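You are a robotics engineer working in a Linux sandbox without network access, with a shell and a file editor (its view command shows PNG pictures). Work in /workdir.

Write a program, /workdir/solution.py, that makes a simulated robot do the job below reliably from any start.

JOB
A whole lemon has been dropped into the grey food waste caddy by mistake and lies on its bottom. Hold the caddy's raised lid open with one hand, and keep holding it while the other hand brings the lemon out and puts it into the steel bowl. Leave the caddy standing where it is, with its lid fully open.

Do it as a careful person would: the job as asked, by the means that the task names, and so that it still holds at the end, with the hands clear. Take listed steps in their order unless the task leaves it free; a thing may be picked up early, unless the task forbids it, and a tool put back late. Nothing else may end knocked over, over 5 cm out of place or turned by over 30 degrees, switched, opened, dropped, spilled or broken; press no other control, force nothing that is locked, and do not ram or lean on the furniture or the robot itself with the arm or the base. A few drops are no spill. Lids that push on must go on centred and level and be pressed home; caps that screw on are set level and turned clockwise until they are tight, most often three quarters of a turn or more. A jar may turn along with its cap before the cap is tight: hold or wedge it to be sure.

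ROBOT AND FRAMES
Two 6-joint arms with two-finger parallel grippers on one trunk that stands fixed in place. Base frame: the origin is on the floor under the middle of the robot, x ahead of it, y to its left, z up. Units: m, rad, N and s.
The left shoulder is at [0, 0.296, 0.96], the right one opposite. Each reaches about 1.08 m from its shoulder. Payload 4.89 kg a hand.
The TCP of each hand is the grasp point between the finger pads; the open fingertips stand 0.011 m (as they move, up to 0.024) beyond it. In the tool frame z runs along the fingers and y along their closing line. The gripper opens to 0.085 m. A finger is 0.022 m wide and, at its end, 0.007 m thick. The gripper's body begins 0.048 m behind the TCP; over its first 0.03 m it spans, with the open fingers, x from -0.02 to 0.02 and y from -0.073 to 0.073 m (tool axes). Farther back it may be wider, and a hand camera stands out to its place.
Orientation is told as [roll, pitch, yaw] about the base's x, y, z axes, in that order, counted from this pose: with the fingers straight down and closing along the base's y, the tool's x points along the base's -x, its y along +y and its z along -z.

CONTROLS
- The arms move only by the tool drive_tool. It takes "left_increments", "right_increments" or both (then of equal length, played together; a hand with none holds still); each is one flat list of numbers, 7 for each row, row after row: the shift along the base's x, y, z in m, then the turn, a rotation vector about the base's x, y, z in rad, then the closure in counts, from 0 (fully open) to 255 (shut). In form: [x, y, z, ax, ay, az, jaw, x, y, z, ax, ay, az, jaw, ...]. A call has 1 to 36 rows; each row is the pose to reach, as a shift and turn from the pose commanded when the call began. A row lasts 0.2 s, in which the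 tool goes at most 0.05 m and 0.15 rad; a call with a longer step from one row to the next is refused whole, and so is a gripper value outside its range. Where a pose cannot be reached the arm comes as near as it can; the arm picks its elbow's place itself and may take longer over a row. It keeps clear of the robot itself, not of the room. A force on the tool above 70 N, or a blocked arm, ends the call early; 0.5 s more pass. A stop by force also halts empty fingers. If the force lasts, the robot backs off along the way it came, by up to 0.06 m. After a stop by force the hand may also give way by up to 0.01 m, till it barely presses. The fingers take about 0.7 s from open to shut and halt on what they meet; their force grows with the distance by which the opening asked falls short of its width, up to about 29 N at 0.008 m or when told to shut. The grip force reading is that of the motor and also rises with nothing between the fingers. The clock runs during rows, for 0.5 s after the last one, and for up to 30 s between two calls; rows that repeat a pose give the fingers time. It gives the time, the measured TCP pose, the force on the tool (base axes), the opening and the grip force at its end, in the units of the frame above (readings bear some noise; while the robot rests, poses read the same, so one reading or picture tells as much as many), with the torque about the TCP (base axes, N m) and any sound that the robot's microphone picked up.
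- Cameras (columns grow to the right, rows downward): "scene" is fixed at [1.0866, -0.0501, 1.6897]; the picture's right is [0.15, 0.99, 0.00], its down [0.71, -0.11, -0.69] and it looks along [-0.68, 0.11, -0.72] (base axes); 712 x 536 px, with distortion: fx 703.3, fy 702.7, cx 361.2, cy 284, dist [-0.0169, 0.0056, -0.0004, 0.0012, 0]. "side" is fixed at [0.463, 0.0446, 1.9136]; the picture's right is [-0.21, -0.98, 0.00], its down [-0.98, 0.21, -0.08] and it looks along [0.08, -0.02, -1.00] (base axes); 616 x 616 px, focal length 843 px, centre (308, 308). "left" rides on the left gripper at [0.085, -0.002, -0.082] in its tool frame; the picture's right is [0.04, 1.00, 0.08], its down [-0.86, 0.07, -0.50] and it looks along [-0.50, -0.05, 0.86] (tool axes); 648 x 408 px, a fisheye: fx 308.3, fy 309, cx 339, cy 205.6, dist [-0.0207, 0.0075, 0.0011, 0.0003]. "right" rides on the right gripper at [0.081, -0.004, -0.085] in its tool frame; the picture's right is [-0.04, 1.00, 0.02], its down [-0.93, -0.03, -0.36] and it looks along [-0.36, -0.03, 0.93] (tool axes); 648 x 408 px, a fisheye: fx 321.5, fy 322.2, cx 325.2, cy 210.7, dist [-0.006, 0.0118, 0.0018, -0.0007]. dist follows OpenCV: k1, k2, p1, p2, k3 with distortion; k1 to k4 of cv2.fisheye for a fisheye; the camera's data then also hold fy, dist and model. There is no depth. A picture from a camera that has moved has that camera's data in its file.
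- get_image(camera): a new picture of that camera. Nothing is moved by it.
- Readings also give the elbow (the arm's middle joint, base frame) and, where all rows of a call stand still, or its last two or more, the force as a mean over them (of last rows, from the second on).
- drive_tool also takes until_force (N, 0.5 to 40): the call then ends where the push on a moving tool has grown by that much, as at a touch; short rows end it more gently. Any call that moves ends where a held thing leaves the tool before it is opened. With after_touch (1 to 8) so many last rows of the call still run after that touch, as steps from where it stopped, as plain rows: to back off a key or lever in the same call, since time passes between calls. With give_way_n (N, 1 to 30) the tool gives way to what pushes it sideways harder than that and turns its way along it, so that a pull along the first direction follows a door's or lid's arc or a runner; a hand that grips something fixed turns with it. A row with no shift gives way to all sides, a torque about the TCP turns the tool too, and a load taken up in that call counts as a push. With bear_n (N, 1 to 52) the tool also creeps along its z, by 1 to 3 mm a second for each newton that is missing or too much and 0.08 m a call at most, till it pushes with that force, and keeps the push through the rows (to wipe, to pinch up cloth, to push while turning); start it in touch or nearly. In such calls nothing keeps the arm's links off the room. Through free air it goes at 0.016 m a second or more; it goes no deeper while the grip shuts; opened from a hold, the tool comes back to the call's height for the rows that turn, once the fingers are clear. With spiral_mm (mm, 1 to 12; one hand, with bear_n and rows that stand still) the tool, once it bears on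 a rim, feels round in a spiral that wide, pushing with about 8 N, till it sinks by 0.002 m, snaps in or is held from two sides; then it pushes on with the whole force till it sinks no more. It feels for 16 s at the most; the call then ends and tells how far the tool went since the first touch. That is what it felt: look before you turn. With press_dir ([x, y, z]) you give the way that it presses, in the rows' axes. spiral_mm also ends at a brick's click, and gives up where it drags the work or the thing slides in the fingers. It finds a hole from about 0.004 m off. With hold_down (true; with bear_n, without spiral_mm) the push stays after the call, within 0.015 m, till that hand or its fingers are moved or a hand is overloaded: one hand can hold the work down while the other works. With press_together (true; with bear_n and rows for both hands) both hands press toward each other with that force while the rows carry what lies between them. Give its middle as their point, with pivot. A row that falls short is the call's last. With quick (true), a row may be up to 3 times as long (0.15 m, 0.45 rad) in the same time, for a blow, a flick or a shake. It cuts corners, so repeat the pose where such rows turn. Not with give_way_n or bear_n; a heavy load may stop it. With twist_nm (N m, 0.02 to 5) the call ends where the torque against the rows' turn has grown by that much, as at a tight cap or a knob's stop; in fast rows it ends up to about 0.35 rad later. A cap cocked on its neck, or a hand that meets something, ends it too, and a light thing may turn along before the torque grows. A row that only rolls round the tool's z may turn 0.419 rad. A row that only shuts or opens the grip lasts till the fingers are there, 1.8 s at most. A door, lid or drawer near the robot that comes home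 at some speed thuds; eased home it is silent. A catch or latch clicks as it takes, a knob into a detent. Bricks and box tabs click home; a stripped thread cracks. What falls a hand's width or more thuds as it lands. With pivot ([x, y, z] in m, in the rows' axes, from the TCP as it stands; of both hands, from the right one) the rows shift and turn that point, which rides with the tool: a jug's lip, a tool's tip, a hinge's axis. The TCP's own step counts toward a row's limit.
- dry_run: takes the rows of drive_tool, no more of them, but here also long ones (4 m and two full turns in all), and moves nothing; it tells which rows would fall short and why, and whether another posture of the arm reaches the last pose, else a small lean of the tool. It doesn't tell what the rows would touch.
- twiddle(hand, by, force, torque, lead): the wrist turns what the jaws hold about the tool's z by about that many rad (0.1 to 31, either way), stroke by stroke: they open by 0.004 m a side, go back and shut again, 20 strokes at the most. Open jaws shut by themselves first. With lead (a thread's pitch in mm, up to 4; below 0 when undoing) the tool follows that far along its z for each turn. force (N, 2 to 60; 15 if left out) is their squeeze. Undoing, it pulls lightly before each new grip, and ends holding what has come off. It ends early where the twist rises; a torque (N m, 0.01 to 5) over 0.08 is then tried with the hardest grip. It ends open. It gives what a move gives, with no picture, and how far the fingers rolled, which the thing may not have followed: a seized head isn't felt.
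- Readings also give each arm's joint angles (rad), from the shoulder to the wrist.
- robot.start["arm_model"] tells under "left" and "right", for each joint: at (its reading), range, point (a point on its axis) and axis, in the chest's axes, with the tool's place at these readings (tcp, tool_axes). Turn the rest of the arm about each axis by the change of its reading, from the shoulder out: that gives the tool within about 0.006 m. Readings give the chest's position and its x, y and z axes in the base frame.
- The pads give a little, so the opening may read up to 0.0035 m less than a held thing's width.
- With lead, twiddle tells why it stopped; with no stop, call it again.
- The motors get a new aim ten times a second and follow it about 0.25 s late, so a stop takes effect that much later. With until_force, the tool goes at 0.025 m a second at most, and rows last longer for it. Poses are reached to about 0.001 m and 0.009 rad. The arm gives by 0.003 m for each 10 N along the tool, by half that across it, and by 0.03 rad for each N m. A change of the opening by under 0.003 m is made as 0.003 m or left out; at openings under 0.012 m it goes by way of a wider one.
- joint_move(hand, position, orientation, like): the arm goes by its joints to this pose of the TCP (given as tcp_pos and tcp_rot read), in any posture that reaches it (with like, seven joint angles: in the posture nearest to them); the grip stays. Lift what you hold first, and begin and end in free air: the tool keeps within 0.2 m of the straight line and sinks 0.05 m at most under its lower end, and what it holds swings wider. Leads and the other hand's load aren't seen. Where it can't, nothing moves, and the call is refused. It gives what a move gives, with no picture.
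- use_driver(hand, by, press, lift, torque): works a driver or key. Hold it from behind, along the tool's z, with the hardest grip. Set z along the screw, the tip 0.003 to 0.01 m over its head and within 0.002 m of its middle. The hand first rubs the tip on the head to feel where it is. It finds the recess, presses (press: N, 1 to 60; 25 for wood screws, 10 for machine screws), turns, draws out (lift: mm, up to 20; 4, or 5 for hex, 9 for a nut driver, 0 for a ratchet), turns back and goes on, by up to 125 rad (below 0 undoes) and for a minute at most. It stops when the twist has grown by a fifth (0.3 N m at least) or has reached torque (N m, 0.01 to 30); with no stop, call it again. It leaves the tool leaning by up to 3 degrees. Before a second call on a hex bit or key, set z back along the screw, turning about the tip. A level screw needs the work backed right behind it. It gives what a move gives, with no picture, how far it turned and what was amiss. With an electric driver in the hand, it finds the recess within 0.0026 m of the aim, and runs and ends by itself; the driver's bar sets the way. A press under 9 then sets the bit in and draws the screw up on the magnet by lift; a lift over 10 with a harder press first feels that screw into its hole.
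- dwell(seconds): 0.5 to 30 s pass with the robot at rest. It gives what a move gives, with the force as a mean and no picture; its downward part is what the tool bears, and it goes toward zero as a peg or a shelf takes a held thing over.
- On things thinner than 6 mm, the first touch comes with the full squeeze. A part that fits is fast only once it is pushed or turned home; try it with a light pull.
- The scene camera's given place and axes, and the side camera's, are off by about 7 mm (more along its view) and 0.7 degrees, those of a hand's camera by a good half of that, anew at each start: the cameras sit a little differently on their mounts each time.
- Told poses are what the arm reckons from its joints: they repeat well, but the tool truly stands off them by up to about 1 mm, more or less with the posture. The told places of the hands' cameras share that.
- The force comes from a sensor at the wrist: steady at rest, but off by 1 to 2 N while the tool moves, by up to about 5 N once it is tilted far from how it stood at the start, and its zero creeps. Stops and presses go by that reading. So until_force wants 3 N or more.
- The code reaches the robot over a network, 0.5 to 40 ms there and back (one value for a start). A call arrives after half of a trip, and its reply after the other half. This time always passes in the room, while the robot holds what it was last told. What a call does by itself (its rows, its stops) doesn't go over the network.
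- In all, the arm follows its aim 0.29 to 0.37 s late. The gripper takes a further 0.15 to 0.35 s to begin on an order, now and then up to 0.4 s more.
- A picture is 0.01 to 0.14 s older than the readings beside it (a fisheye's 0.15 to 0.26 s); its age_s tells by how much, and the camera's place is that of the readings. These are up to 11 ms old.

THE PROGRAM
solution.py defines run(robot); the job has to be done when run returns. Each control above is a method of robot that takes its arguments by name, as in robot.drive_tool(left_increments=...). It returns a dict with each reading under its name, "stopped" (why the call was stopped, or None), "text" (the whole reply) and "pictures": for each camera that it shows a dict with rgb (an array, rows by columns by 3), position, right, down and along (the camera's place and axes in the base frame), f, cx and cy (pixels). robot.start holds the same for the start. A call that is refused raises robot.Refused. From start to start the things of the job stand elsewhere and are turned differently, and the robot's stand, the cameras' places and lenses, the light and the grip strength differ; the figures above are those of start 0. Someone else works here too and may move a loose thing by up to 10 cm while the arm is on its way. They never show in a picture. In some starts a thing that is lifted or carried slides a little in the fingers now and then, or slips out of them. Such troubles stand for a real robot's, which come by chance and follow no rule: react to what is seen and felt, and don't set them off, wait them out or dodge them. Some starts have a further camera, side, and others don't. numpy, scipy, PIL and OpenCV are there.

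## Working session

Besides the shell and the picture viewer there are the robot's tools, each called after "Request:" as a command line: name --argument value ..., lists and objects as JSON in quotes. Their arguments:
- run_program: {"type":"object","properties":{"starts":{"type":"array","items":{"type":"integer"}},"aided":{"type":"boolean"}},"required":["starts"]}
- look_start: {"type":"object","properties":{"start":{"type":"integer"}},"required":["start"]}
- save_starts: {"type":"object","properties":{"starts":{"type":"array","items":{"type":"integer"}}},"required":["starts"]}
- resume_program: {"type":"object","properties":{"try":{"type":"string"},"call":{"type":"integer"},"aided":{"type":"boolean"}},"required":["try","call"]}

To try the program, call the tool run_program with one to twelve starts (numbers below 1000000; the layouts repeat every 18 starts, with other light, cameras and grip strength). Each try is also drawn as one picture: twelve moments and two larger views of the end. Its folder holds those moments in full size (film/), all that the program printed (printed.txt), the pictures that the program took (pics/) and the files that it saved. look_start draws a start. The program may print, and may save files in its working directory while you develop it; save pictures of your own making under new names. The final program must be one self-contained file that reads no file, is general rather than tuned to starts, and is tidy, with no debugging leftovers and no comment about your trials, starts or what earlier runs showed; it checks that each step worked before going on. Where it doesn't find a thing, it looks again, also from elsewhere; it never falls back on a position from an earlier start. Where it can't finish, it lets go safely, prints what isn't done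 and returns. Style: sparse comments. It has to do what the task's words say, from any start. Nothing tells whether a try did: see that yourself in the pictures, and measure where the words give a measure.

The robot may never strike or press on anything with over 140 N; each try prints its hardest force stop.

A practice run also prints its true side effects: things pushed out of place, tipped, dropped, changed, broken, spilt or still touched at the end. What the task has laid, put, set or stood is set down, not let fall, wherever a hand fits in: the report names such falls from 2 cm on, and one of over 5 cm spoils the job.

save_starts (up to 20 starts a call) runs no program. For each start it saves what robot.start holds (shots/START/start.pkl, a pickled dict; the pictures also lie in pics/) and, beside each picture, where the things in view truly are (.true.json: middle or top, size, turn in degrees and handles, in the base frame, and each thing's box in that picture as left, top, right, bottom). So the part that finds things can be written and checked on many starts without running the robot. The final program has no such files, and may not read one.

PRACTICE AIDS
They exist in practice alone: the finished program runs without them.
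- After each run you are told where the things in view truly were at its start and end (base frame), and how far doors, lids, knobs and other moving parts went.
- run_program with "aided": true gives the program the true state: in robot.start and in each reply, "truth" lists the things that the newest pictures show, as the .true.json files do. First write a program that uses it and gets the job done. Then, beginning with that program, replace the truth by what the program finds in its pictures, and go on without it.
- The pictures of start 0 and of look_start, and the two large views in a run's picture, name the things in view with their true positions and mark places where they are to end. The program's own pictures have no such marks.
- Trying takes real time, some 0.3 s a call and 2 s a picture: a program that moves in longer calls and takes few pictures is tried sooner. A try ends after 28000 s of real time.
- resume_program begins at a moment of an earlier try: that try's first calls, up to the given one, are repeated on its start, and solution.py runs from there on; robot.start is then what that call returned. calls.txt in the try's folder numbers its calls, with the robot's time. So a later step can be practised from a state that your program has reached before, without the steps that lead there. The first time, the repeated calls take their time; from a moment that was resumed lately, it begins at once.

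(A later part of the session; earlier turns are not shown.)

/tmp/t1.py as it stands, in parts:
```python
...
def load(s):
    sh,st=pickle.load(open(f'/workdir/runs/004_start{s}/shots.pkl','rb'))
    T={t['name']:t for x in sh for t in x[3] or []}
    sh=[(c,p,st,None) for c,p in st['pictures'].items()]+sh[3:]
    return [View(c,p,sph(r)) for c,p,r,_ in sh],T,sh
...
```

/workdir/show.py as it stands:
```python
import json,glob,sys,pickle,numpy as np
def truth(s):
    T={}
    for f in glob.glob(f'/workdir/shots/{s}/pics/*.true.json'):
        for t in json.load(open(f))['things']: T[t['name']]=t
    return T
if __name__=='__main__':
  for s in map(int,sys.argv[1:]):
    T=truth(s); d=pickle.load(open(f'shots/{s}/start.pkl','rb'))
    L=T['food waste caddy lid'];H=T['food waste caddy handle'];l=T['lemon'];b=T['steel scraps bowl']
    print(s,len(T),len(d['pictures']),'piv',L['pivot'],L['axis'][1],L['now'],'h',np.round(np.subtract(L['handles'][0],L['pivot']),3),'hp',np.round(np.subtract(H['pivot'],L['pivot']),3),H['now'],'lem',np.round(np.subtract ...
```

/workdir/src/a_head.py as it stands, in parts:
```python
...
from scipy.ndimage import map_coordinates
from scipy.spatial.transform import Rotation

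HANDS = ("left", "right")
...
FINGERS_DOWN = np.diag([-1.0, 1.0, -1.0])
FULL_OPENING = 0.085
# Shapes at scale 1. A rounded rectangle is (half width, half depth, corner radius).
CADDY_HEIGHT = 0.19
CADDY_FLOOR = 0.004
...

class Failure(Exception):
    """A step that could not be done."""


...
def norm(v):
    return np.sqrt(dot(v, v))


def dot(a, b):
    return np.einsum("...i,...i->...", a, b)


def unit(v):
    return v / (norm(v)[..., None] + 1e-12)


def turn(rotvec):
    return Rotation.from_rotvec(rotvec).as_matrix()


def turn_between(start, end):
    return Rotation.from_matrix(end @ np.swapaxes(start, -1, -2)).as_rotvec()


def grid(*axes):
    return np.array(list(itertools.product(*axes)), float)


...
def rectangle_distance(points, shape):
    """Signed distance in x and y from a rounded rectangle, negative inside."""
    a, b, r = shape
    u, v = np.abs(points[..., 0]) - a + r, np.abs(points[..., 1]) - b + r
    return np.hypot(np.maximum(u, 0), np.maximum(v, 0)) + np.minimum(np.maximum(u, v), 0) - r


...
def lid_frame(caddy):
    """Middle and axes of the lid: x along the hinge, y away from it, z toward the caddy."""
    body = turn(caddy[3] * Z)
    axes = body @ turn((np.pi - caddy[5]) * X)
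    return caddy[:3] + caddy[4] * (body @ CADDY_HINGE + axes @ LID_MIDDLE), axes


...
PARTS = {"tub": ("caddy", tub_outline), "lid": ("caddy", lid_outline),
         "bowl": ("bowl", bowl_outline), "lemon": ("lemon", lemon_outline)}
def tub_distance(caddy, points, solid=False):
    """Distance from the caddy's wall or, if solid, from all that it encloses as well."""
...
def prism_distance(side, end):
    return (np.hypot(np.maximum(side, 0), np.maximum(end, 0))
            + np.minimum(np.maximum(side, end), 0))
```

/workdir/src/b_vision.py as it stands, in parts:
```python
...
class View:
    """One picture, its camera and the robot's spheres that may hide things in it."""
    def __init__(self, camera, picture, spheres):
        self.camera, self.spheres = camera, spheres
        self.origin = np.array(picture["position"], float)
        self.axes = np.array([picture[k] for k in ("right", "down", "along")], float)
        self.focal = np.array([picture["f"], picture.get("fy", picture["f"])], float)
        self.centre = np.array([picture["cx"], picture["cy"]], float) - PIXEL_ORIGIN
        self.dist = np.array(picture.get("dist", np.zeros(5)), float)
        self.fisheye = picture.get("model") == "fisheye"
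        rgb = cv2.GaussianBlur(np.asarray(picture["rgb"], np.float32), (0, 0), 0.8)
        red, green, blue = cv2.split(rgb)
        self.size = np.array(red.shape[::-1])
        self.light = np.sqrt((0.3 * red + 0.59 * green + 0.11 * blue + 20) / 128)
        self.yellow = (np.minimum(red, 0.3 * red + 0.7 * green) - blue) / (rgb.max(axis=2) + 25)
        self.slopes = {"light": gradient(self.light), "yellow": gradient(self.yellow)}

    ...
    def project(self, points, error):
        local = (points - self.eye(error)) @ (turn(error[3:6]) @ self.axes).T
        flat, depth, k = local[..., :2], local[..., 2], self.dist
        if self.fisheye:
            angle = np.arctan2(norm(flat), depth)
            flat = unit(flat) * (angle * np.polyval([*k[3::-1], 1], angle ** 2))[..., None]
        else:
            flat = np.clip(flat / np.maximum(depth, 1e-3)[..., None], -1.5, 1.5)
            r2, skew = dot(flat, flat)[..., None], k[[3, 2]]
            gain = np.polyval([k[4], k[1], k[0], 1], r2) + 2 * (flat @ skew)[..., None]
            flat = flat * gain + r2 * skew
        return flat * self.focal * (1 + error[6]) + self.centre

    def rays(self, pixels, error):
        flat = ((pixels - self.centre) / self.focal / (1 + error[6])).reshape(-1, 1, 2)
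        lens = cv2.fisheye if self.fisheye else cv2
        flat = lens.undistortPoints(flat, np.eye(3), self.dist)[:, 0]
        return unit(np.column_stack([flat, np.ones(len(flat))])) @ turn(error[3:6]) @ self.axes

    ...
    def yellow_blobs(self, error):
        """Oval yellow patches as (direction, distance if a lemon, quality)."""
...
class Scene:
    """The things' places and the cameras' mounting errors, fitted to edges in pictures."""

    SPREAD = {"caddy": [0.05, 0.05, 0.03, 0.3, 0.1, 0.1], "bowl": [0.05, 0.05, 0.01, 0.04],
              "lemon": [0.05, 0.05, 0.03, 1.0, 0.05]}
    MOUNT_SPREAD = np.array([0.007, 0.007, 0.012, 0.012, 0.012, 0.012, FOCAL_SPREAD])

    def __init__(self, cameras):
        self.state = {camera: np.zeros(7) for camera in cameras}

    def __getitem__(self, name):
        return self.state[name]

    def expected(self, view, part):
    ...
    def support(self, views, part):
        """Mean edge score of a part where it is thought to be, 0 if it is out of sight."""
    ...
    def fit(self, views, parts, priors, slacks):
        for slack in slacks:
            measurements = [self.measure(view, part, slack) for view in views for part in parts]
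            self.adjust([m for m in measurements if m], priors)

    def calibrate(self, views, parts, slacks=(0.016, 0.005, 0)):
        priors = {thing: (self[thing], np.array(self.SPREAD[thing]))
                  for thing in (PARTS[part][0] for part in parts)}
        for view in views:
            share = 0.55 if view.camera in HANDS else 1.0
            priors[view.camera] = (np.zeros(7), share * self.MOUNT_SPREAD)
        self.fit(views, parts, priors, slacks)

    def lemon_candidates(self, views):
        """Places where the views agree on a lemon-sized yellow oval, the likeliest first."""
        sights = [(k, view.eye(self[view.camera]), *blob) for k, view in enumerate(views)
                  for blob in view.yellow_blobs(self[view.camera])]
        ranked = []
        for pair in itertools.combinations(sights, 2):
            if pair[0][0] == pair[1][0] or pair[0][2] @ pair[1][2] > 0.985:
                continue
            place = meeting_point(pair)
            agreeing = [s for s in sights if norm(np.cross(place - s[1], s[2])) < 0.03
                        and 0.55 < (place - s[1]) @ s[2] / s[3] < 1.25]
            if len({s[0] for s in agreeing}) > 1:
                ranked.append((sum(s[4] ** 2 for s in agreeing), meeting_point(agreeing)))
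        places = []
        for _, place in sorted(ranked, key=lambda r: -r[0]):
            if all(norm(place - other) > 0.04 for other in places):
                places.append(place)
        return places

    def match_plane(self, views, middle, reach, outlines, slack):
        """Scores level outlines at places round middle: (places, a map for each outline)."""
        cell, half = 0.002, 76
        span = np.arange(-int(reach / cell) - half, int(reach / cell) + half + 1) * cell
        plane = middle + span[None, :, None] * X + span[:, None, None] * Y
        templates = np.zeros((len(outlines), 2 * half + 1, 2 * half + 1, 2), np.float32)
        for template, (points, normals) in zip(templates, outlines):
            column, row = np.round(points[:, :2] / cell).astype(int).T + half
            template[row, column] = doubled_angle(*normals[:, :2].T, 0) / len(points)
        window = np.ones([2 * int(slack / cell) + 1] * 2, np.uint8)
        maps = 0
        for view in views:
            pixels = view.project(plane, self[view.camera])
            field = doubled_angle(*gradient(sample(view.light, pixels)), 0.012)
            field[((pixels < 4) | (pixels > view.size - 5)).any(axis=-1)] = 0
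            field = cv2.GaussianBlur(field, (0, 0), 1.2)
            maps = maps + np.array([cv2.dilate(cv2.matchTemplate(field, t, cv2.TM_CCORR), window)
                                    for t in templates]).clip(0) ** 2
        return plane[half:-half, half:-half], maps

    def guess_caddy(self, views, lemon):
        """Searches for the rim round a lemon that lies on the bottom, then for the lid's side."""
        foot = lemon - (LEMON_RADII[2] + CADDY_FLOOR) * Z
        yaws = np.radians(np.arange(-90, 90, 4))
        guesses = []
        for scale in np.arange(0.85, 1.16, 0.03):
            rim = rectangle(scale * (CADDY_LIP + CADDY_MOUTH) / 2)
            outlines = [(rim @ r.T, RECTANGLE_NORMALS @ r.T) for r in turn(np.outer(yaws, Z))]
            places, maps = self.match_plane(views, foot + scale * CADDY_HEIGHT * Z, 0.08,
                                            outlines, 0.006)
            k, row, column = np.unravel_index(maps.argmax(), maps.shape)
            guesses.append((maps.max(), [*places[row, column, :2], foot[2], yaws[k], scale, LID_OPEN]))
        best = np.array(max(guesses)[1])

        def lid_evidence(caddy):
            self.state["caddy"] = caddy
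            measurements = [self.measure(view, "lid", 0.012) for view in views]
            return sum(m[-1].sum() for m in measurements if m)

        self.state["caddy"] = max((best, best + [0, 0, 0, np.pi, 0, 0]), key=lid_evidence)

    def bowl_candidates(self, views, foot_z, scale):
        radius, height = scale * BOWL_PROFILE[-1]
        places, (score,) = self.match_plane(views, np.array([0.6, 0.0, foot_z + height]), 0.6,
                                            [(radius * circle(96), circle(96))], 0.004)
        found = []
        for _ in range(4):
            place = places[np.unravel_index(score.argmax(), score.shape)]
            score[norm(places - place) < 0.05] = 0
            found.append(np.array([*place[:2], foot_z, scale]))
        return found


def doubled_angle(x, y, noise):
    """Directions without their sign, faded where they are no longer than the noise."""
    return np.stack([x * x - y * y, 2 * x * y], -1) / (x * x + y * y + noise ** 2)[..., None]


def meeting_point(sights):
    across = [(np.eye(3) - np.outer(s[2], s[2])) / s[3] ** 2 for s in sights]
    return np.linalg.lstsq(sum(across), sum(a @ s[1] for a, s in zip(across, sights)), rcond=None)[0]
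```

View /tmp/a.jpg

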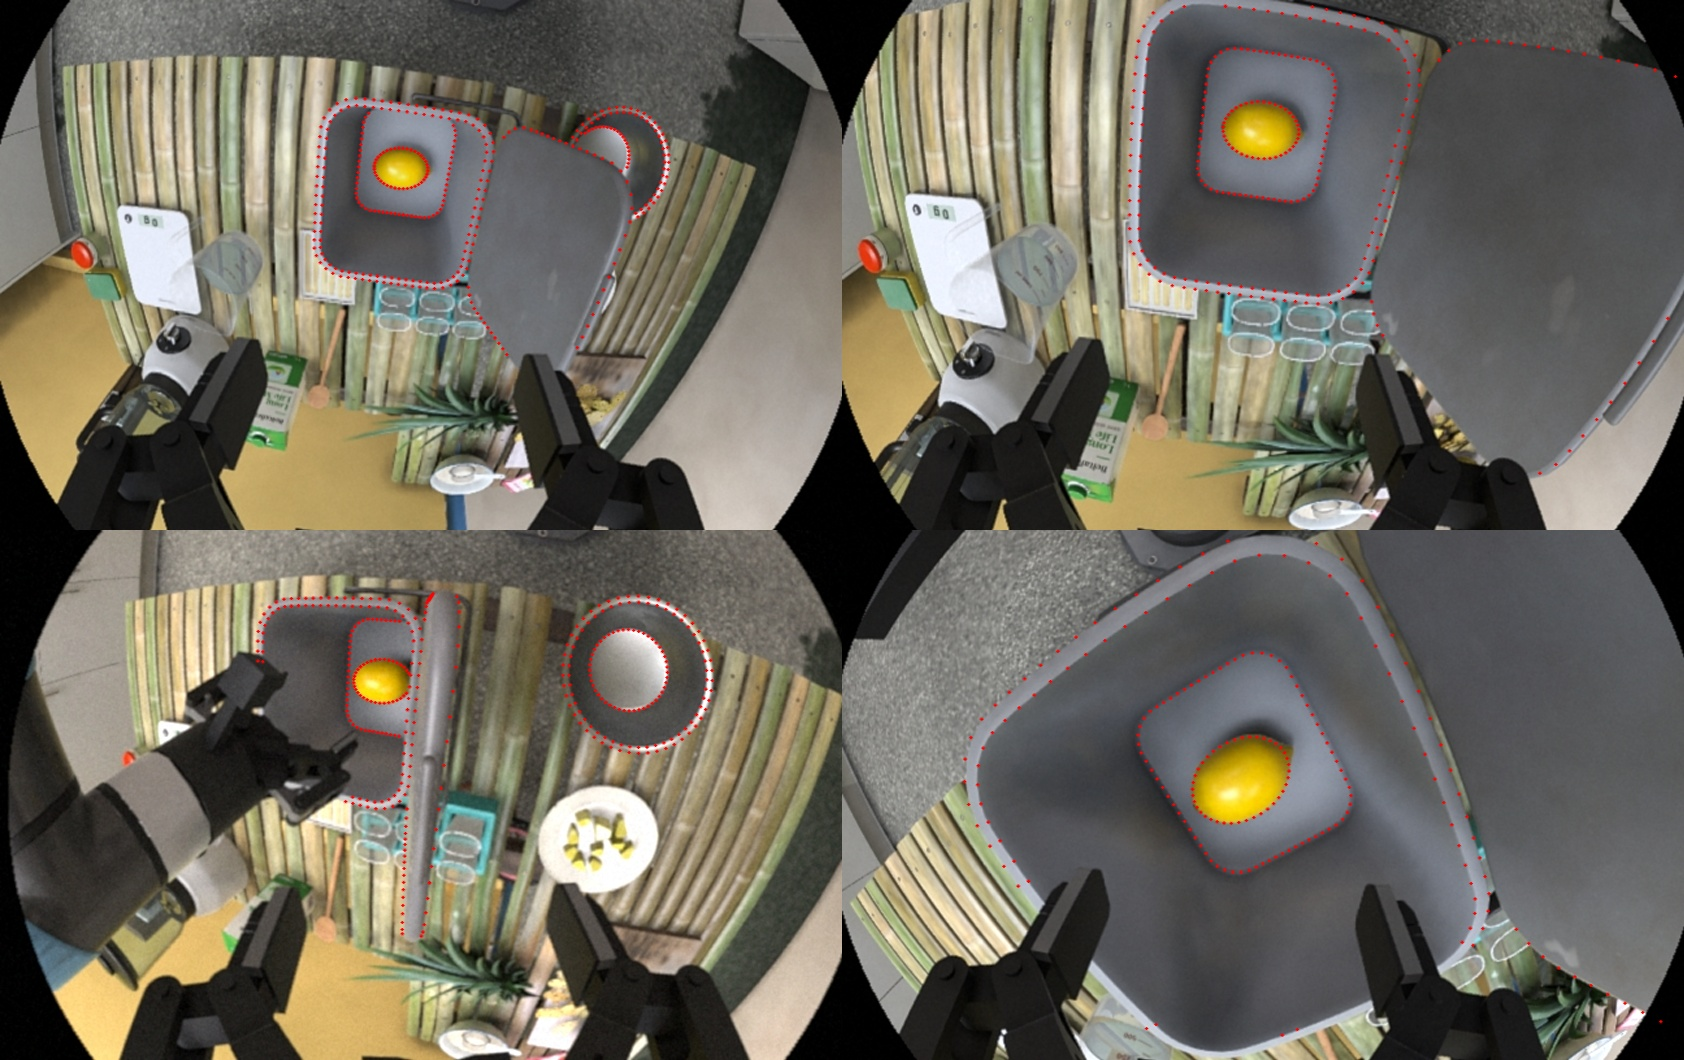

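```bash
cd /workdir; python3 - <<'E'
import re
p='src/a_head.py';s=open(p).read()
a=s.index('CADDY_HEIGHT =');b=s.index('class Failure')
s=s[:a]+'''CADDY_HEIGHT = 0.1905
CADDY_FLOOR = 0.008
CADDY_LIP = np.array([0.1086, 0.0951, 0.0404])
CADDY_MOUTH = np.array([0.1007, 0.0875, 0.0335])
CADDY_BOTTOM = np.array([0.0851, 0.0721, 0.0304])
CADDY_HINGE = np.array([0.0, 0.096, 0.191])
BAIL_MIDDLE = np.array([0.0, 0.12, 0.155])
BAIL_HALVES = np.array([0.118, 0.015, 0.012])
LID_SHAPE = np.array([0.1064, 0.0917, 0.0365])
LID_MIDDLE = np.array([0.0, 0.0975, -0.0055])
LID_EDGE = np.array([0.003, 0.006])
LID_OPEN = np.radians(108)
BOWL_PROFILE = np.array([[0.0, 0.008], [0.0515, 0.008], [0.07, 0.035], [0.0854, 0.069]])
BOWL_EDGE = np.array([0.0034, 0.0034])
LEMON_RADII = np.array([0.038, 0.029, 0.031])
LEMON_REST = 0.033  # height of its middle over the table when it lies in the caddy or bowl


'''+s[b:]
s=s.replace("from scipy.spatial","from scipy.optimize import differential_evolution\nfrom scipy.spatial")
s=s.rstrip()+'''


def lid_distance(caddy, points):
    middle, axes = lid_frame(caddy)
    local = (points - middle) @ axes
    return prism_distance(rectangle_distance(local, caddy[4] * LID_SHAPE) - 0.008,
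                          np.abs(local[..., 2]) - LID_EDGE[1])


def bail_distance(caddy, points):
    local = (points - caddy[:3]) @ turn(caddy[3] * Z) - caddy[4] * BAIL_MIDDLE
    return norm(np.maximum(np.abs(local) - caddy[4] * BAIL_HALVES, 0))


def bowl_distance(bowl, points):
    local = points - bowl[:3]
    section = np.stack([norm(local[..., :2]), local[..., 2]], -1)
    profile = bowl[3] * BOWL_PROFILE
    gaps = []
    for start, along in zip(profile, np.diff(profile, axis=0)):
        share = np.clip((section - start) @ along / (along @ along), 0, 1)
        gaps.append(norm(section - start - share[..., None] * along))
    return np.min(gaps, axis=0) - BOWL_EDGE[0]


def in_caddy(caddy, point):
    return tub_distance(caddy, point[:3], solid=True) < 0


def in_bowl(bowl, point):
    return norm(point[:2] - bowl[:2]) < 0.06 and point[2] < bowl[2] + BOWL_PROFILE[-1, 1]


def blend(start, end, shares):
    """Poses between two (position, axes) poses, along a new first axis."""
    shift, spin = end[0] - start[0], turn_between(start[1], end[1])
    spins = np.multiply.outer(shares, spin)
    return (start[0] + np.multiply.outer(shares, shift),
            turn(spins.reshape(-1, 3)).reshape(spins.shape + (3,)) @ start[1])


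def hand_axes(yaw, lean_x=0.0, lean_y=0.0):
    """Fingers down, turned about the vertical and then leaned about the base's x and y."""
    outer = np.multiply.outer
    return turn(outer(lean_x, X) + outer(lean_y, Y)) @ turn(outer(yaw, Z)) @ FINGERS_DOWN


'''
open(p,'w').write(s)
p='src/b_vision.py';s=open(p).read()
s=s.replace(" - PIXEL_ORIGIN","").replace(" * (1 + error[6])","").replace(" / (1 + error[6])","").replace(", FOCAL_SPREAD","").replace("np.zeros(7)","np.zeros(6)").replace("error[3:6]","error[3:]")
s=s.replace("cell, half = 0.002, 76","cell, half = 0.003, 51").replace("np.arange(-90, 90, 4)","np.arange(-90, 90, 6)").replace("np.arange(0.85, 1.16, 0.03)","np.arange(0.86, 1.16, 0.035)").replace("(0, 0), 1.2)","(0, 0), 1.0)")
s=s.replace("lemon - (LEMON_RADII[2] + CADDY_FLOOR) * Z","lemon - LEMON_REST * Z")
s=s.replace('''        return found


def doubled''','''        return found

    def resting_lemons(self, views):
        """Places at the table's level where any one view shows a lemon-sized yellow oval."""
        level = self["caddy"][2] + LEMON_REST
        ranked = []
        for view in views:
            eye = view.eye(self[view.camera])
            for ray, distance, quality in view.yellow_blobs(self[view.camera]):
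                reach = (level - eye[2]) / ray[2]
                if 0.6 < reach / distance < 1.25:
                    ranked.append((quality, eye + reach * ray))
        return distinct_places(ranked)

    def settle(self, views, thing, guesses):
        """Fits a thing of known size from each guess till the pictures bear one out."""
        parts = [part for part in PARTS if PARTS[part][0] == thing]
        before = self.state.get(thing)
        for guess in guesses:
            self.state[thing] = guess
            self.fit(views, parts, {thing: (guess, np.array(self.DRIFT[thing]))}, (0.012, 0.004, 0))
            if self.support(views, parts[0]) > self.ENOUGH:
                return True
        self.state[thing] = before
        return False

    def discover(self, views):
        """Finds the caddy round the lemon, and the bowl, with no earlier knowledge."""
        for place in self.lemon_candidates(views)[:3]:
            self.state["caddy"] = self.guess_caddy(views, place)
            self.calibrate(views, ["tub", "lid"], (0.016, 0.005, 0))
            if self.support(views, "tub") > self.ENOUGH:
                self.state["lemon"] = np.array([*place, 0.0, 1.0])
                bowls = self.bowl_candidates(views, self["caddy"][2], 1.0)
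                return self.find_lemon(views) and self.settle(views, "bowl", bowls)
        return False

    def find_caddy(self, views):
        known = self["caddy"]
        kept = np.array([False, False, True, False, True, True])
        fresh = (np.where(kept, known, self.guess_caddy(views, place))
                 for place in [*self.resting_lemons(views)[:1], known[:3] + LEMON_REST * Z])
        return self.settle(views, "caddy", itertools.chain([known], fresh))

    def find_bowl(self, views):
        known = self["bowl"]
        return (self.settle(views, "bowl", [known])
                or self.settle(views, "bowl", self.bowl_candidates(views, *known[2:])))

    def find_lemon(self, views):
        known = self["lemon"]
        return self.settle(views, "lemon", [np.array([*place, known[3] + spin, known[4]])
                                            for place in self.resting_lemons(views)[:4]
                                            for spin in (0.0, 1.0, 2.0)])


def distinct_places(ranked):
    places = []
    for _, place in sorted(ranked, key=lambda entry: -entry[0]):
        if all(norm(place - other) > 0.04 for other in places):
            places.append(place)
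    return places


def doubled''')
s=s.replace('''        places = []
        for _, place in sorted(ranked, key=lambda r: -r[0]):
            if all(norm(place - other) > 0.04 for other in places):
                places.append(place)
        return places
''','''        return distinct_places(ranked)
''')
s=s.replace('''        self.state["caddy"] = max((best,''','''        return max((best,''')
s=s.replace("parts, slacks=(0.016, 0.005, 0))","parts, slacks)")
s=s.replace('''    MOUNT_SPREAD =''','''    DRIFT = {"caddy": [0.05, 0.05, 1e-4, 0.3, 1e-4, 0.2], "bowl": [0.05, 0.05, 0.001, 0.01],
             "lemon": [0.05, 0.05, 0.001, 1.0, 0.01]}
    ENOUGH = 0.68
    MOUNT_SPREAD =''')
open(p,'w').write(s)
E
cat > src/c_motion.py <<'E'
# ---------------------------------------------------------------- arms and planning

# Spheres (x, y, z, radius) in the tool frame; a finger's y counts from its pad's face.
HAND_SPHERES = np.vstack([
    grid([0], [0], np.arange(-0.105, -0.28, -0.02), [0.039]),
    grid([0], [-0.02, 0.02], [-0.068], [0.02]),
    grid([0], [-0.05, 0.05], [-0.08], [0.017]),
    [[0.046, 0, -0.116, 0.007], [0.059, 0, -0.109, 0.007], [0.0785, 0, -0.099, 0.012]],
    grid([0.085], [-0.013, 0.013], [-0.084], [0]),
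    grid([0.0945], [-0.013, 0.013], [-0.104], [0]),
    [[-0.0425, 0, -0.095, 0.011]],
    grid([-0.0535], [-0.017, 0.017], [-0.084, -0.119], [0])])
FINGER_SPHERES = np.vstack([
    grid([-0.008, 0.008], [0.004], [0.0075], [0.004]),
    grid([-0.005, 0.005], [0.006], [-0.003, -0.018], [0.007]),
    grid([-0.01, 0.01], [0.0225], [-0.038], [0.008]),
    [[0, 0.008, -0.035, 0.014], [0, 0.014, -0.058, 0.016]]])
LOAD_SPHERE = np.array([[0, 0, 0, 0.042]])


def hand_spheres(opening):
    advance = 0.013 * (1 - (opening / FULL_OPENING) ** 2)
    finger = FINGER_SPHERES + [0, opening / 2, advance, 0]
    return np.vstack([HAND_SPHERES, finger, finger * [1, -1, 1, 1]])


class Arm:
    """Where an arm's links lie for a tool pose, in the posture that the arm starts in."""

    def __init__(self, start, hand):
        model = start["arm_model"][hand]
        chest, axes = np.array(start["chest position"]), np.array(start["chest axes"])
        joints = chest + np.array(model["point"]) @ axes
        normal, wrist_axis = np.array(model["axis"])[[1, 5]] @ axes
        tcp = chest + np.array(model["tcp"]) @ axes
        along = unit(tcp - joints[6])
        self.base = joints[0]
        self.offsets = (joints[[1, 3, 5]] - self.base) @ normal
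        self.upper, self.fore = norm(np.cross(joints[[3, 4]] - joints[[1, 3]], normal))
        self.link = (tcp - joints[5]) @ wrist_axis * np.sign(wrist_axis @ np.cross(along, normal))
        self.tool = (tcp - joints[5]) @ along

    def spheres(self, position, axes, tool_spheres):
        """Sphere centres and radii, and how far each pose lies outside the arm's easy range."""
        along = axes[..., 2]
        wrist = position - self.tool * along
        flat = (wrist - self.base)[..., :2]
        heading = (np.arctan2(flat[..., 1], flat[..., 0])
                   - np.arcsin(np.clip(self.offsets[2] / norm(flat), -1, 1)))
        normal = np.multiply.outer(np.cos(heading), Y) - np.multiply.outer(np.sin(heading), X)
        link = self.link * unit(np.cross(along, normal))
        span = wrist - link - self.base - self.offsets[2] * normal
        length = norm(span)
        ahead = (self.upper ** 2 - self.fore ** 2 + length ** 2) / (2 * length)
        rise = np.sqrt(np.maximum(self.upper ** 2 - ahead ** 2, 0))
        elbow = ahead[..., None] * unit(span) + rise[..., None] * np.cross(unit(span), normal)
        shoulder, forearm = (self.base + offset * normal for offset in self.offsets[:2])
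        side = np.sign(self.offsets[2]) * normal
        rods = [(shoulder, shoulder + elbow, 6, 0.07), (shoulder + elbow, forearm + elbow, 3, 0.075),
                (forearm + elbow, forearm + span, 11, 0.05),
                (forearm + span - 0.025 * side, wrist - link, 5, 0.048),
                (wrist - 1.25 * link, wrist, 4, 0.048)]
        links = np.concatenate([np.linspace(a, b, n, axis=-2) for a, b, n, _ in rods], axis=-2)
        hand = position[..., None, :] + tool_spheres[:, :3] @ np.swapaxes(axes, -1, -2)
        radii = np.concatenate([np.full(n, r) for _, _, n, r in rods] + [tool_spheres[:, 3]])
        strain = np.max([length - 0.97 * (self.upper + self.fore), 0.25 - length,
                         0.2 * (np.abs(dot(along, normal)) - 0.85),
                         0.2 * (dot(axes[..., 0], unit(link)) - 0.85)], axis=0)
        return np.concatenate([links, hand], axis=-2), radii, np.maximum(strain, 0)


def minimise(cost, bounds, rounds, start=None):
    return differential_evolution(cost, bounds, maxiter=rounds, popsize=120 // len(bounds),
                                  recombination=0.9, mutation=(0.4, 0.9), tol=1e-3, seed=0, x0=start,
                                  polish=False, vectorized=True, updating="deferred").x


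class Planner:
    """Plans one arm's moves among the things and the other arm."""

    CLUTTER_HEIGHT = 0.1

    def __init__(self, arm, scene, other_arm):
        self.arm, self.other_arm = arm, other_arm[other_arm[:, 3] > 0.01]
        self.caddy, self.bowl = scene["caddy"], scene["bowl"]
        self.table = self.caddy[2]

    def clearance(self, poses, tool_spheres, travelling):
        centres, radii, strain = self.arm.spheres(*poses, tool_spheres)
        floor = self.table + (self.CLUTTER_HEIGHT if travelling else 0)
        gaps = np.min([tub_distance(self.caddy, centres, travelling),
                       lid_distance(self.caddy, centres) - 0.01, bail_distance(self.caddy, centres),
                       bowl_distance(self.bowl, centres), centres[..., 2] - floor], axis=0) - radii
        bulky, others = centres[..., radii > 0.01, :], self.other_arm[:, :3]
        squares = dot(bulky, bulky)[..., None] - 2 * bulky @ others.T + dot(others, others)
        apart = (np.sqrt(np.abs(squares)) - self.other_arm[:, 3]).min(axis=-1) - radii[radii > 0.01]
        room = np.minimum(gaps.min(axis=-1), apart.min(axis=-1) - 0.025)
        return np.where(strain > 0, np.minimum(room, 0) - strain, room)

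    def route(self, start, goal, tool_spheres):
        """Poses to pass through on the way to goal, the goal included."""
        def room(path, steps):
            return np.concatenate([self.clearance(blend(a, b, np.linspace(0, 1, steps)),
                                                  tool_spheres, True) for a, b in zip(path, path[1:])])

        def detour(v):
            thirds = zip(*blend(start, goal, [0.25, 0.75]), (v[:6].T, v[6:].T))
            return [start, *((p + d[..., :3], turn(d[..., 3:]) @ a) for p, a, d in thirds), goal]

        def cost(v):
            path = detour(v)
            length = sum(np.hypot(norm(b[0] - a[0]), 0.2 * norm(turn_between(a[1], b[1])))
                         for a, b in zip(path, path[1:]))
            return length + 10 * np.maximum(0.025 - room(path, 8), 0).sum(axis=0)

        straight = room([start, goal], 40)
        least = min(0.02, straight[0], straight[-1]) - 0.002
        if straight.min() >= least:
            return [goal]
        bounds = 2 * (3 * [(-0.25, 0.25)] + 3 * [(-0.8, 0.8)])
        for rounds in (40, 120):
            path = detour(minimise(cost, bounds, rounds, np.zeros(12)))
            if room(path, 30).min() >= min(least, 0.008):
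                return path[1:]
        raise Failure("no clear way for the arm was found")

    def descent(self, low, height, v):
        """Upper and lower pose for (yaw, two leans, the upper pose's level shift)."""
        axes = hand_axes(*v[:3])
        high = low + np.multiply.outer(v[3], X) + np.multiply.outer(v[4], Y)
        high[..., 2] = height
        return (high, axes), (low + 0 * high, axes)

    def pick(self, lemon):
        """The grasp that best trades a square hold for room: upper pose, lower pose, room."""
        inside = in_caddy(self.caddy, lemon)
        height = self.table + 0.065 + (self.caddy[4] * CADDY_HEIGHT if inside else self.CLUTTER_HEIGHT)
        middle = np.array([*lemon[:2], self.table + LEMON_REST])
        long_axis = turn(lemon[3] * Z) @ X
        shares = np.linspace(0, 1, 9) ** 0.6

        def room(v):
            return self.clearance(blend(*self.descent(middle, height, v), shares),
                                  hand_spheres(FULL_OPENING), False).min(axis=0)

        def cost(v):
            closing = hand_axes(*v[:3])[..., 1]
            skew = np.arcsin(np.abs(closing @ long_axis).clip(0, 1))
            return (1000 * np.maximum(0.011 - room(v), 0) + 5 * skew ** 2
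                    + 100 * np.maximum(skew - 1.0, 0) + 100 * closing[..., 2] ** 2
                    + 8 * (v[1] ** 2 + v[2] ** 2) + 0.2 * v[0] ** 2)

        best = minimise(cost, [(-2.6, 2.6), *2 * [(-0.5, 0.5)], *2 * [(-0.06, 0.06)]], 70)
        return *self.descent(middle, height, best), room(best)

    def place(self, start, long_axis):
        """Upper and lower pose, and the room, for setting down a lemon held along long_axis."""
        middle = self.bowl[:3] + LEMON_REST * Z
        height = self.table + self.CLUTTER_HEIGHT + 0.07

        def poses(v):
            low = middle + np.multiply.outer(v[5], X) + np.multiply.outer(v[6], Y)
            return self.descent(low, height, v)

        def room(v):
            spheres = hand_spheres(FULL_OPENING)
            return self.clearance(blend(*poses(v), np.linspace(0, 1, 6)),
                                  spheres[spheres[:, 2] < -0.01], False).min(axis=0)

        def cost(v):
            axes = hand_axes(*v[:3])
            return (1000 * np.maximum(0.015 - room(v), 0) + 30 * axes[..., 2, 1] ** 2
                    + 8 * (axes[..., 2, :] @ long_axis) ** 2 + 8 * (v[1] ** 2 + v[2] ** 2)
                    + 100 * (v[3] ** 2 + v[4] ** 2) + 5000 * (v[5] ** 2 + v[6] ** 2)
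                    + 0.5 * norm(turn_between(start[1], axes)) ** 2)

        best = minimise(cost, [(-2.6, 2.6), *2 * [(-0.8, 0.8)], *2 * [(-0.08, 0.08)],
                               *2 * [(-0.02, 0.02)]], 90)
        return *poses(best), room(best)


class Rig:
    """The robot's controls and its latest readings."""

    def __init__(self, robot):
        self.robot, self.reading = robot, robot.start
        self.arms = {hand: Arm(robot.start, hand) for hand in HANDS}
        self.closure = dict.fromkeys(HANDS, 0)
        self.fixed_cameras = [c for c in robot.start["pictures"] if c not in HANDS]

    def pose(self, hand):
        axes = Rotation.from_euler("xyz", self.reading[hand + "_tcp_rot"]).as_matrix()
        return np.array(self.reading[hand + "_tcp_pos"]), axes @ FINGERS_DOWN

    def opening(self, hand):
        return self.reading[hand + "_opening"]

    def is_at(self, hand, pose, within=0.004):
        position, axes = self.pose(hand)
        return norm(position - pose[0]) < within and norm(turn_between(axes, pose[1])) < 10 * within

    def holds_lemon(self, hand):
        return self.closure[hand] == 255 and 0.04 < self.opening(hand) < 0.082

    def tool_spheres(self, hand):
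        spheres = hand_spheres(self.opening(hand))
        return np.vstack([spheres, LOAD_SPHERE]) if self.holds_lemon(hand) else spheres

    def spheres(self, hand):
        centres, radii, _ = self.arms[hand].spheres(*self.pose(hand), self.tool_spheres(hand))
        return np.column_stack([centres, radii])

    def view(self, camera, picture):
        return View(camera, picture, np.vstack([self.spheres(h) for h in HANDS]) + [0, 0, 0, 0.005])

    def look(self, *cameras):
        return [self.view(c, self.robot.get_image(camera=c)["pictures"][c]) for c in cameras]

    def drive(self, hand, steps, **options):
        rows = np.column_stack([steps, np.full(len(steps), self.closure[hand])])
        self.reading = self.robot.drive_tool(**{hand + "_increments": rows.ravel().tolist()}, **options)
        return not self.reading["stopped"]

    def follow(self, hand, path, stride=0.04, **options):
        """Moves through the poses, easing in and out. False if the move was stopped."""
        path = [self.pose(hand), *path]
        rows = []
        for start, end in zip(path, path[1:]):
            strides = max(norm(end[0] - start[0]) / stride, norm(turn_between(start[1], end[1])) / 0.13)
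            time = np.linspace(0, 1, int(1.5 * strides) + 2)[1:]
            rows += zip(*blend(start, end, time * time * (3 - 2 * time)))
        rows.append(rows[-1])
        for first in range(0, len(rows), 36):
            position, axes = self.pose(hand)
            steps = [[*(p - position), *turn_between(axes, a)] for p, a in rows[first:first + 36]]
            if not self.drive(hand, steps, **options):
                return False
        return True

    def set_opening(self, hand, opening):
        self.closure[hand] = int(round(255 * (1 - opening / FULL_OPENING)))
        self.drive(hand, np.zeros((3, 6)))


E
cat > src/d_job.py <<'E'
# ---------------------------------------------------------------- the job

class Job:
    SURVEY_SPOTS = [(0.58, 0.2), (0.68, 0.16), (0.5, 0.32), (0.72, 0.34)]
    CLOSE_LOOKS = [(1.1, 0.35, 0.0), (0.0, 0.1, -0.5), (0.0, 0.15, 0.2), (-1.5, 0.2, 0.0)]

    def __init__(self, robot):
        self.rig = Rig(robot)
        self.scene = Scene(robot.start["pictures"])
        self.views = [self.rig.view(*entry) for entry in robot.start["pictures"].items()]
        self.survey_height = robot.start["chest position"][2] + 0.38
        self.holder, self.picker = HANDS
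        self.way_out = {}
        self.undone = ["lid held", "lemon in the bowl", "lid left fully open with the hands clear"]

    def planner(self, hand):
        other = HANDS[1 - HANDS.index(hand)]
        return Planner(self.rig.arms[hand], self.scene, self.rig.spheres(other))

    def travel(self, hand, goal):
        """Goes to a pose through free air. False if the lemon left the hand on the way."""
        loaded = self.rig.holds_lemon(hand)
        for _ in range(3):
            path = self.planner(hand).route(self.rig.pose(hand), goal, self.rig.tool_spheres(hand))
            self.rig.follow(hand, path)
            if loaded and not self.still_holds():
                return False
            if self.rig.is_at(hand, goal):
                return True
        raise Failure(f"the {hand} arm did not reach its goal")

    def still_holds(self):
        if self.rig.reading["stopped"]:
            self.rig.set_opening(self.picker, 0)
        return self.rig.holds_lemon(self.picker)

    def back_out(self, hand):
        """Leaves the caddy, bowl or lid the way that the hand came."""
        for _ in range(3):
            if hand not in self.way_out:
                return
            self.rig.follow(hand, [self.way_out[hand]], stride=0.02)
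            if self.rig.is_at(hand, self.way_out[hand]):
                del self.way_out[hand]
                return
        raise Failure(f"the {hand} hand could not be drawn back")

    def overlook(self, target, axes, distance):
        """The pose from which a hand's camera sees target beside the fingers."""
        return target - axes @ [0.08 - 0.25 * distance, 0, distance - 0.08], axes

    def mouth(self):
        caddy = self.scene["caddy"]
        return caddy[:3] + caddy[4] * CADDY_HEIGHT * Z

    def survey(self):
        rig = self.rig
        for x, y in self.SURVEY_SPOTS:
            for hand, side in zip(HANDS, (1, -1)):
                position, axes = rig.pose(hand)
                rig.follow(hand, [(np.array([*position[:2], self.survey_height]), axes),
                                  (np.array([x, side * y, self.survey_height]), FINGERS_DOWN)])
            self.views += rig.look(*HANDS, *([] if self.views else rig.fixed_cameras))
            if self.scene.discover(self.views):
                if np.cos(self.scene["caddy"][3]) < 0:
                    self.picker, self.holder = HANDS
                return
            self.views = []
        raise Failure("the caddy, the lemon and the bowl were not all found")

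    def inspect(self):
        """Looks from several sides, which fixes both the things and the cameras' mounts."""
        rig, scene = self.rig, self.scene
        side = 1 if self.picker == "right" else -1
        self.travel(self.holder, self.overlook(self.mouth() + 0.13 * side * Y,
                                               hand_axes(0.0, 0.0, -0.6), 0.33))
        self.views += rig.look(self.holder)
        self.travel(self.holder, self.overlook(self.mouth() + 0.3 * side * Y,
                                               hand_axes(0.0), 0.35))
        for yaw, lean_x, lean_y in self.CLOSE_LOOKS:
            axes = hand_axes(side * yaw, side * lean_x, lean_y)
            self.travel(self.picker, self.overlook(self.mouth(), axes, 0.24))
            self.views += rig.look(self.picker)
        scene.calibrate(self.views, list(PARTS), (0.012, 0.004, 0))
        self.travel(self.picker, self.overlook(self.mouth(), hand_axes(-0.8 * side, 0.3 * side), 0.2))

    def find(self, finder, what, *hands):
        """Finds a thing afresh with the hands' cameras, then with all cameras."""
        views = self.rig.look(*hands)
        if finder(views):
            return views
        views += self.rig.look(*(c for c in (*HANDS, *self.rig.fixed_cameras) if c not in hands))
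        if finder(views):
            return views
        raise Failure(f"the {what} was lost from sight")

    def lid_grip(self):
        """Poses above and astride the middle of the lid's free edge."""
        caddy = self.scene["caddy"]
        middle, (hinge, outward, _) = lid_frame(caddy)[0], lid_frame(caddy)[1].T
        near = -np.sign(hinge[0]) * hinge
        axes = np.column_stack([near, np.cross(near, outward), -outward])
        edge = middle + caddy[4] * LID_SHAPE[1] * outward
        return (edge + 0.06 * outward, axes), (edge - 0.008 * outward, axes)

    def hold_lid(self):
        rig, hand = self.rig, self.holder
        for _ in range(5):
            self.travel(hand, self.lid_grip()[0])
            self.find(self.scene.find_caddy, "caddy", *HANDS)
            above, astride = self.lid_grip()
            if not rig.is_at(hand, above, 0.01):
                continue
            self.way_out[hand] = above
            if rig.follow(hand, [above, astride], stride=0.02):
                rig.set_opening(hand, 0.03)
                rig.set_opening(hand, 0)
                if self.holds_lid():
                    return
            self.let_go(hand)
        raise Failure("the lid could not be gripped")

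    def holds_lid(self):
        return self.rig.closure[self.holder] == 255 and 0.003 < self.rig.opening(self.holder) < 0.022

    def let_go(self, hand):
        self.rig.set_opening(hand, FULL_OPENING)
        self.back_out(hand)

    def pick_lemon(self):
        """Returns the lemon's long axis in the tool frame once it is lifted, else None."""
        rig, scene, hand = self.rig, self.scene, self.picker
        self.travel(hand, self.planner(hand).pick(scene["lemon"])[0])
        views = self.find(scene.find_caddy, "caddy", hand)
        if not scene.find_lemon(views):
            self.find(scene.find_lemon, "lemon", *HANDS)
        high, low, room = self.planner(hand).pick(scene["lemon"])
        if room < 0.002:
            raise Failure("the hand has no room round the lemon")
        self.travel(hand, high)
        self.way_out[hand] = high
        rig.follow(hand, [low], stride=0.01, until_force=5)
        if rig.is_at(hand, low, 0.008):
            rig.set_opening(hand, 0)
        if not rig.holds_lemon(hand):
            self.let_go(hand)
            return None
        self.back_out(hand)
        return low[1].T @ turn(scene["lemon"][3] * Z) @ X if self.still_holds() else None

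    def place_lemon(self, long_axis):
        rig, scene, hand = self.rig, self.scene, self.picker
        self.find(scene.find_bowl, "bowl", self.holder)
        for _ in range(4):
            planned = scene["bowl"]
            high, low, room = self.planner(hand).place(rig.pose(hand), long_axis)
            if room < 0.002:
                raise Failure("the arm has no room over the bowl")
            if not self.travel(hand, high):
                return
            self.find(scene.find_bowl, "bowl", *HANDS)
            if norm(scene["bowl"][:3] - planned[:3]) < 0.005:
                self.way_out[hand] = high
                rig.follow(hand, [(low[0] + 0.2 * (high[0] - low[0]), low[1])], stride=0.02)
                rig.follow(hand, [(low[0] - 0.006 * Z, low[1])], stride=0.004, until_force=4)
                self.let_go(hand)
                return
        raise Failure("the bowl did not stay in one place")

    def run(self):
        rig, scene = self.rig, self.scene
        self.survey()
        self.inspect()
        self.hold_lid()
        for _ in range(5):
            long_axis = self.pick_lemon()
            if long_axis is not None:
                self.place_lemon(long_axis)
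            rig.set_opening(self.picker, FULL_OPENING)
            self.find(scene.find_lemon, "lemon", *HANDS)
            if in_bowl(scene["bowl"], scene["lemon"]):
                break
        self.let_go(self.holder)
        self.travel(self.picker, (np.array([0.36, -0.2, 1.2]), FINGERS_DOWN))
        self.find(scene.find_caddy, "caddy", *HANDS)


def run(robot):
    try:
        Job(robot).run()
    except Failure as failure:
        print("Not done:", failure)
E
cat > src/z_debug.py <<'E'


import pickle, time
_run = run
_LOG = []
_T = {}
_OUT = open("log.txt", "w")
def _log(*a):
    print(*a, file=_OUT, flush=True)
def _fmt(x):
    if isinstance(x, np.ndarray):
        if x.shape == (3, 3):
            return "R" + str(np.round(Rotation.from_matrix(x @ FINGERS_DOWN).as_euler("xyz", degrees=True)).astype(int).tolist())
        return str(np.round(x, 4).tolist())
    if isinstance(x, (list, tuple)):
        return "(" + " ".join(_fmt(v) for v in x) + ")"
    if isinstance(x, View):
        return x.camera
    return f"{x:.4f}" if isinstance(x, float) else str(x)
def _wrap(cls, name, extra=None):
    f = getattr(cls, name)
    def g(self, *a, **k):
        t = time.process_time(); r = f(self, *a, **k)
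        _log(f"  {name} {time.process_time()-t:.1f}s ->", _fmt(r), extra(self, *a) if extra else "")
        return r
    setattr(cls, name, g)
for _n in ("pick", "place", "route", "nudge"):
    if hasattr(Planner, _n): _wrap(Planner, _n)
_wrap(Scene, "settle", lambda s, v, th, g: f"{th} {_fmt(s[th])} " + (" ".join(f"{x.camera}:{s.support([x], 'tub' if th == 'caddy' else th):.2f}" for x in v) if s[th] is not None else ""))
_wrap(Scene, "calibrate", lambda s, *a: " ".join(f"{k} {_fmt(v)}" for k, v in s.state.items() if k in ("caddy", "bowl", "lemon")))
class _Proxy:
    def __init__(self, robot):
        self.r = robot; self.start = dict(robot.start); self.Refused = robot.Refused
        if NO_SIDE: self.start["pictures"] = {c: p for c, p in robot.start["pictures"].items() if c != "side"}
        _LOG.append(("start", {}, self.start)); self.truth(robot.start)
    def truth(self, r):
        for t in r.get("truth") or []:
            if t["name"] in ("lemon", "steel scraps bowl", "food waste caddy", "food waste caddy lid"):
                v = (t["centre"], t.get("yaw"), t.get("tilt"), t.get("now"), t.get("foot_top_z"))
                if _T.get(t["name"]) != v: _log("    TRUE", t["name"][-9:], *[x for x in v if x is not None])
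                _T[t["name"]] = v
    def __getattr__(self, name):
        def call(**k):
            r = getattr(self.r, name)(**k); _LOG.append((name, k, r))
            if name == "drive_tool":
                h = "left" if "left_increments" in k else "right"
                snd = [l for l in r["text"].split("\n") if "sound" in l or "heard" in l]
                _log(len(_LOG) - 1, r["time_s"], h, len(k[h + "_increments"]) // 7, r[h + "_tcp_pos"], "jaw", k[h + "_increments"][-1], r[h + "_opening"], "F", r["left_wrist_force"], r["right_wrist_force"], r["stopped"] or "", *snd)
            self.truth(r)
            return r
        return call
def run(robot):
    try:
        _run(_Proxy(robot))
    finally:
        pickle.dump(_LOG, open("log.pkl", "wb"))
E
cat > build.sh <<'E'
#!/bin/bash
cd /workdir; cat src/a_head.py src/b_vision.py src/c_motion.py src/d_job.py > solution.py; cp solution.py clean.py
if [ "$1" != final ]; then cat src/z_debug.py >> solution.py; echo "NO_SIDE = ${NO_SIDE:-False}" >> solution.py; [ -n "$1" ] && cat $1 >> solution.py; fi
python3 -m py_compile solution.py
E
chmod +x build.sh; ./build.sh
cat > /tmp/t3.py <<'E'
import sys,time,pickle;sys.path.insert(0,'/workdir')
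from clean import *
from show import truth
np.set_printoptions(precision=3,suppress=True,linewidth=170)
eul=lambda R:np.round(Rotation.from_matrix(R@FINGERS_DOWN).as_euler('xyz',degrees=True))
class Rb: pass
def setup(s):
    T=truth(s);rb=Rb();rb.start=pickle.load(open(f'/workdir/shots/{s}/start.pkl','rb'));J=Job(rb)
    L=T['food waste caddy lid'];b=T['steel scraps bowl'];l=T['lemon'];z=b['foot_top_z'][0]
    J.scene.state.update(caddy=np.array([*l['centre'][:2],z,-np.arcsin(L['axis'][1]),(L['pivot'][2]-z)/.191,LID_OPEN]),bowl=np.array([*b['centre'][:2],z,1]),lemon=np.array([*l['centre'],np.radians(l['yaw']),1])-[0,.0035,0,0,0])
    c,r,st=J.rig.arms['left'].spheres(*J.lid_grip()[1],hand_spheres(.012))
    return J,Planner(J.rig.arms['right'],J.scene,np.column_stack([c,r]))
if __name__=='__main__':
  for s in range(18):
    J,P=setup(s);t=time.time()
    if s==0: print(J.rig.spheres('right')[8],J.rig.spheres('left')[8])
    hi,lo,room=P.pick(J.scene['lemon']);t1=time.time()
    h2,l2,r2=P.place(hi,lo[1].T@turn(J.scene['lemon'][3]*Z)@X);t2=time.time()
    sp=np.vstack([hand_spheres(.06),LOAD_SPHERE]);path=[hi]+P.route(hi,h2,sp)
    r3=min(P.clearance(blend(a,b,np.linspace(0,1,30)),sp,True).min() for a,b in zip(path,path[1:]))
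    print(s,'s%.2f'%P.caddy[4],eul(lo[1]),(hi[0]-lo[0])[:2],'%.4f'%room,'|',eul(l2[1]),(l2[0]-P.bowl[:3])[:2],'%.4f'%r2,'|',*[p-P.caddy[:3] for p,a in path[1:-1]],'%.3f'%r3,'t %.1f %.1f %.1f'%(t1-t,t2-t1,time.time()-t2))
E
python3 /tmp/t3.py
```

```text
[-0.005 -0.441  1.379  0.075] [0.002 0.44  1.38  0.075]Traceback (most recent call last):
  File "/tmp/t3.py", line 19, in <module>
    sp=np.vstack([hand_spheres(.06),LOAD_SPHERE]);path=[hi]+P.route(hi,h2,sp)
                                                            ~~~~~~~^^^^^^^^^^
  File "/workdir/clean.py", line 718, in route
    raise Failure("no clear way for the arm was found")
clean.Failure: no clear way for the arm was found
```

```bash
cd /workdir; cat > /tmp/t4.py <<'E'
exec(open('/tmp/t3.py').read().split("if __name__")[0])
import clean
J,P=setup(0)
hi,lo,room=P.pick(J.scene['lemon']);print(hi[0],lo[0],eul(lo[1]),room)
h2,l2,r2=P.place(hi,lo[1].T@turn(J.scene['lemon'][3]*Z)@X);print(h2[0],l2[0],eul(l2[1]),r2)
sp=np.vstack([hand_spheres(.06),LOAD_SPHERE])
print(P.clearance(blend(hi,h2,np.linspace(0,1,12)),sp,True))
m=clean.minimise
def mm(c,*a):
    t=time.time();x=m(c,*a);print(x,c(x),time.time()-t);return x
clean.minimise=mm
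try:P.route(hi,h2,sp)
except Failure as e:print(e)
path=[hi,(np.array([.46,-.15,1.08]),hi[1]),(np.array([.45,.05,1.02]),h2[1]),h2]
for a,b in zip(path,path[1:]):print(P.clearance(blend(a,b,np.linspace(0,1,12)),sp,True))
E
python3 /tmp/t4.py
```

```text
[ 0.655 -0.182  1.08 ] [ 0.64  -0.171  0.872] [-1. 11. 49.] 0.011000012656321265
[0.601 0.232 1.009] [0.624 0.208 0.872] [ -9. -19.   3.] 0.0047877466072358925
[-0.049 -0.049 -0.049 -0.075 -0.079 -0.071 -0.049 -0.049 -0.059 -0.059 -0.049 -0.049]
[-0.062  0.003 -0.007 -0.069 -0.292 -0.225 -0.021  0.087 -0.011  0.006 -0.163 -0.146] 18.315291552624576 2.6756365299224854
[-0.062  0.003 -0.007 -0.069 -0.292 -0.225 -0.021  0.087 -0.011  0.006 -0.163 -0.146] 18.315291552624576 2.5301408767700195
no clear way for the arm was found
[-0.049 -0.049 -0.049 -0.049 -0.049 -0.049 -0.049 -0.049 -0.049 -0.049 -0.049 -0.049]
[-0.049 -0.049 -0.049 -0.049 -0.049 -0.049 -0.049 -0.049 -0.049 -0.049 -0.049 -0.049]
[-0.049 -0.049 -0.049 -0.049 -0.049 -0.049 -0.049 -0.049 -0.049 -0.049 -0.049 -0.049]
```

```bash
cd /workdir; python3 - <<'E'
p='src/c_motion.py';s=open(p).read()
s=s.replace("floor = self.table + (self.CLUTTER_HEIGHT if travelling else 0)","over_table = centres[..., 0] > self.arm.base[0] + 0.25\n        floor = self.table + travelling * over_table * self.CLUTTER_HEIGHT")
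open(p,'w').write(s)
E
./build.sh; cat >> /tmp/t4.py <<'E'
def why(pose,sp):
    c,r,st=P.arm.spheres(*pose,sp)
    for n,d in dict(tub=tub_distance(P.caddy,c),lid=lid_distance(P.caddy,c)-.01,bail=bail_distance(P.caddy,c),bowl=bowl_distance(P.bowl,c),arm=(norm(c[:,None]-P.other_arm[:,:3])-P.other_arm[:,3]).min(1)-.025).items(): print(n,'%.3f'%(d-r).min(),(d-r).argmin(),end='; ')
    print(st)
sp=hand_spheres(.085);sp=sp[sp[:,2]<-.01];why(h2,sp);why(l2,sp);why(hi,sp);why(lo,sp)
E
python3 /tmp/t4.py | tail -9; python3 /tmp/t3.py
```

```text
[ 0.023 -0.005 -0.043 -0.075 -0.079 -0.071 -0.048 -0.047 -0.059 -0.059 -0.036  0.005]
[-0.184 -0.032  0.035  0.19  -0.35   0.026 -0.145 -0.034 -0.021 -0.215 -0.796  0.162] 1.105139852021981 4.303135633468628
[0.023 0.023 0.019 0.017 0.019 0.023 0.023 0.024 0.029 0.037 0.049 0.051]
[0.051 0.051 0.042 0.034 0.028 0.027 0.031 0.037 0.047 0.05  0.044 0.039]
[ 0.039  0.038  0.037  0.036  0.033  0.016  0.001 -0.01  -0.016 -0.015 -0.007  0.005]
tub 0.203 16; lid 0.040 17; bail 0.200 16; bowl 0.100 55; arm 0.005 20; 0.0
tub 0.105 17; lid 0.005 16; bail 0.087 17; bowl 0.005 57; arm 0.055 20; 0.0
tub 0.082 60; lid 0.059 56; bail 0.120 54; bowl 0.319 56; arm 0.030 28; 0.0
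tub 0.011 53; lid 0.019 31; bail 0.030 53; bowl 0.235 56; arm 0.045 37; 0.0
[-0.005 -0.441  1.379  0.075] [0.002 0.44  1.38  0.075]
0 s0.92 [-1. 11. 49.] [ 0.015 -0.012] 0.0110 | [ -9. -19.   3.] [ 0.008 -0.009] 0.0048 | [-0.182  0.056  0.258] [-0.17   0.262  0.167] 0.005 t 1.7 1.1 4.4Traceback (most recent call last):
  File "/tmp/t3.py", line 19, in <module>
    sp=np.vstack([hand_spheres(.06),LOAD_SPHERE]);path=[hi]+P.route(hi,h2,sp)
                                                            ~~~~~~~^^^^^^^^^^
  File "/workdir/clean.py", line 719, in route
    raise Failure("no clear way for the arm was found")
clean.Failure: no clear way for the arm was found
```

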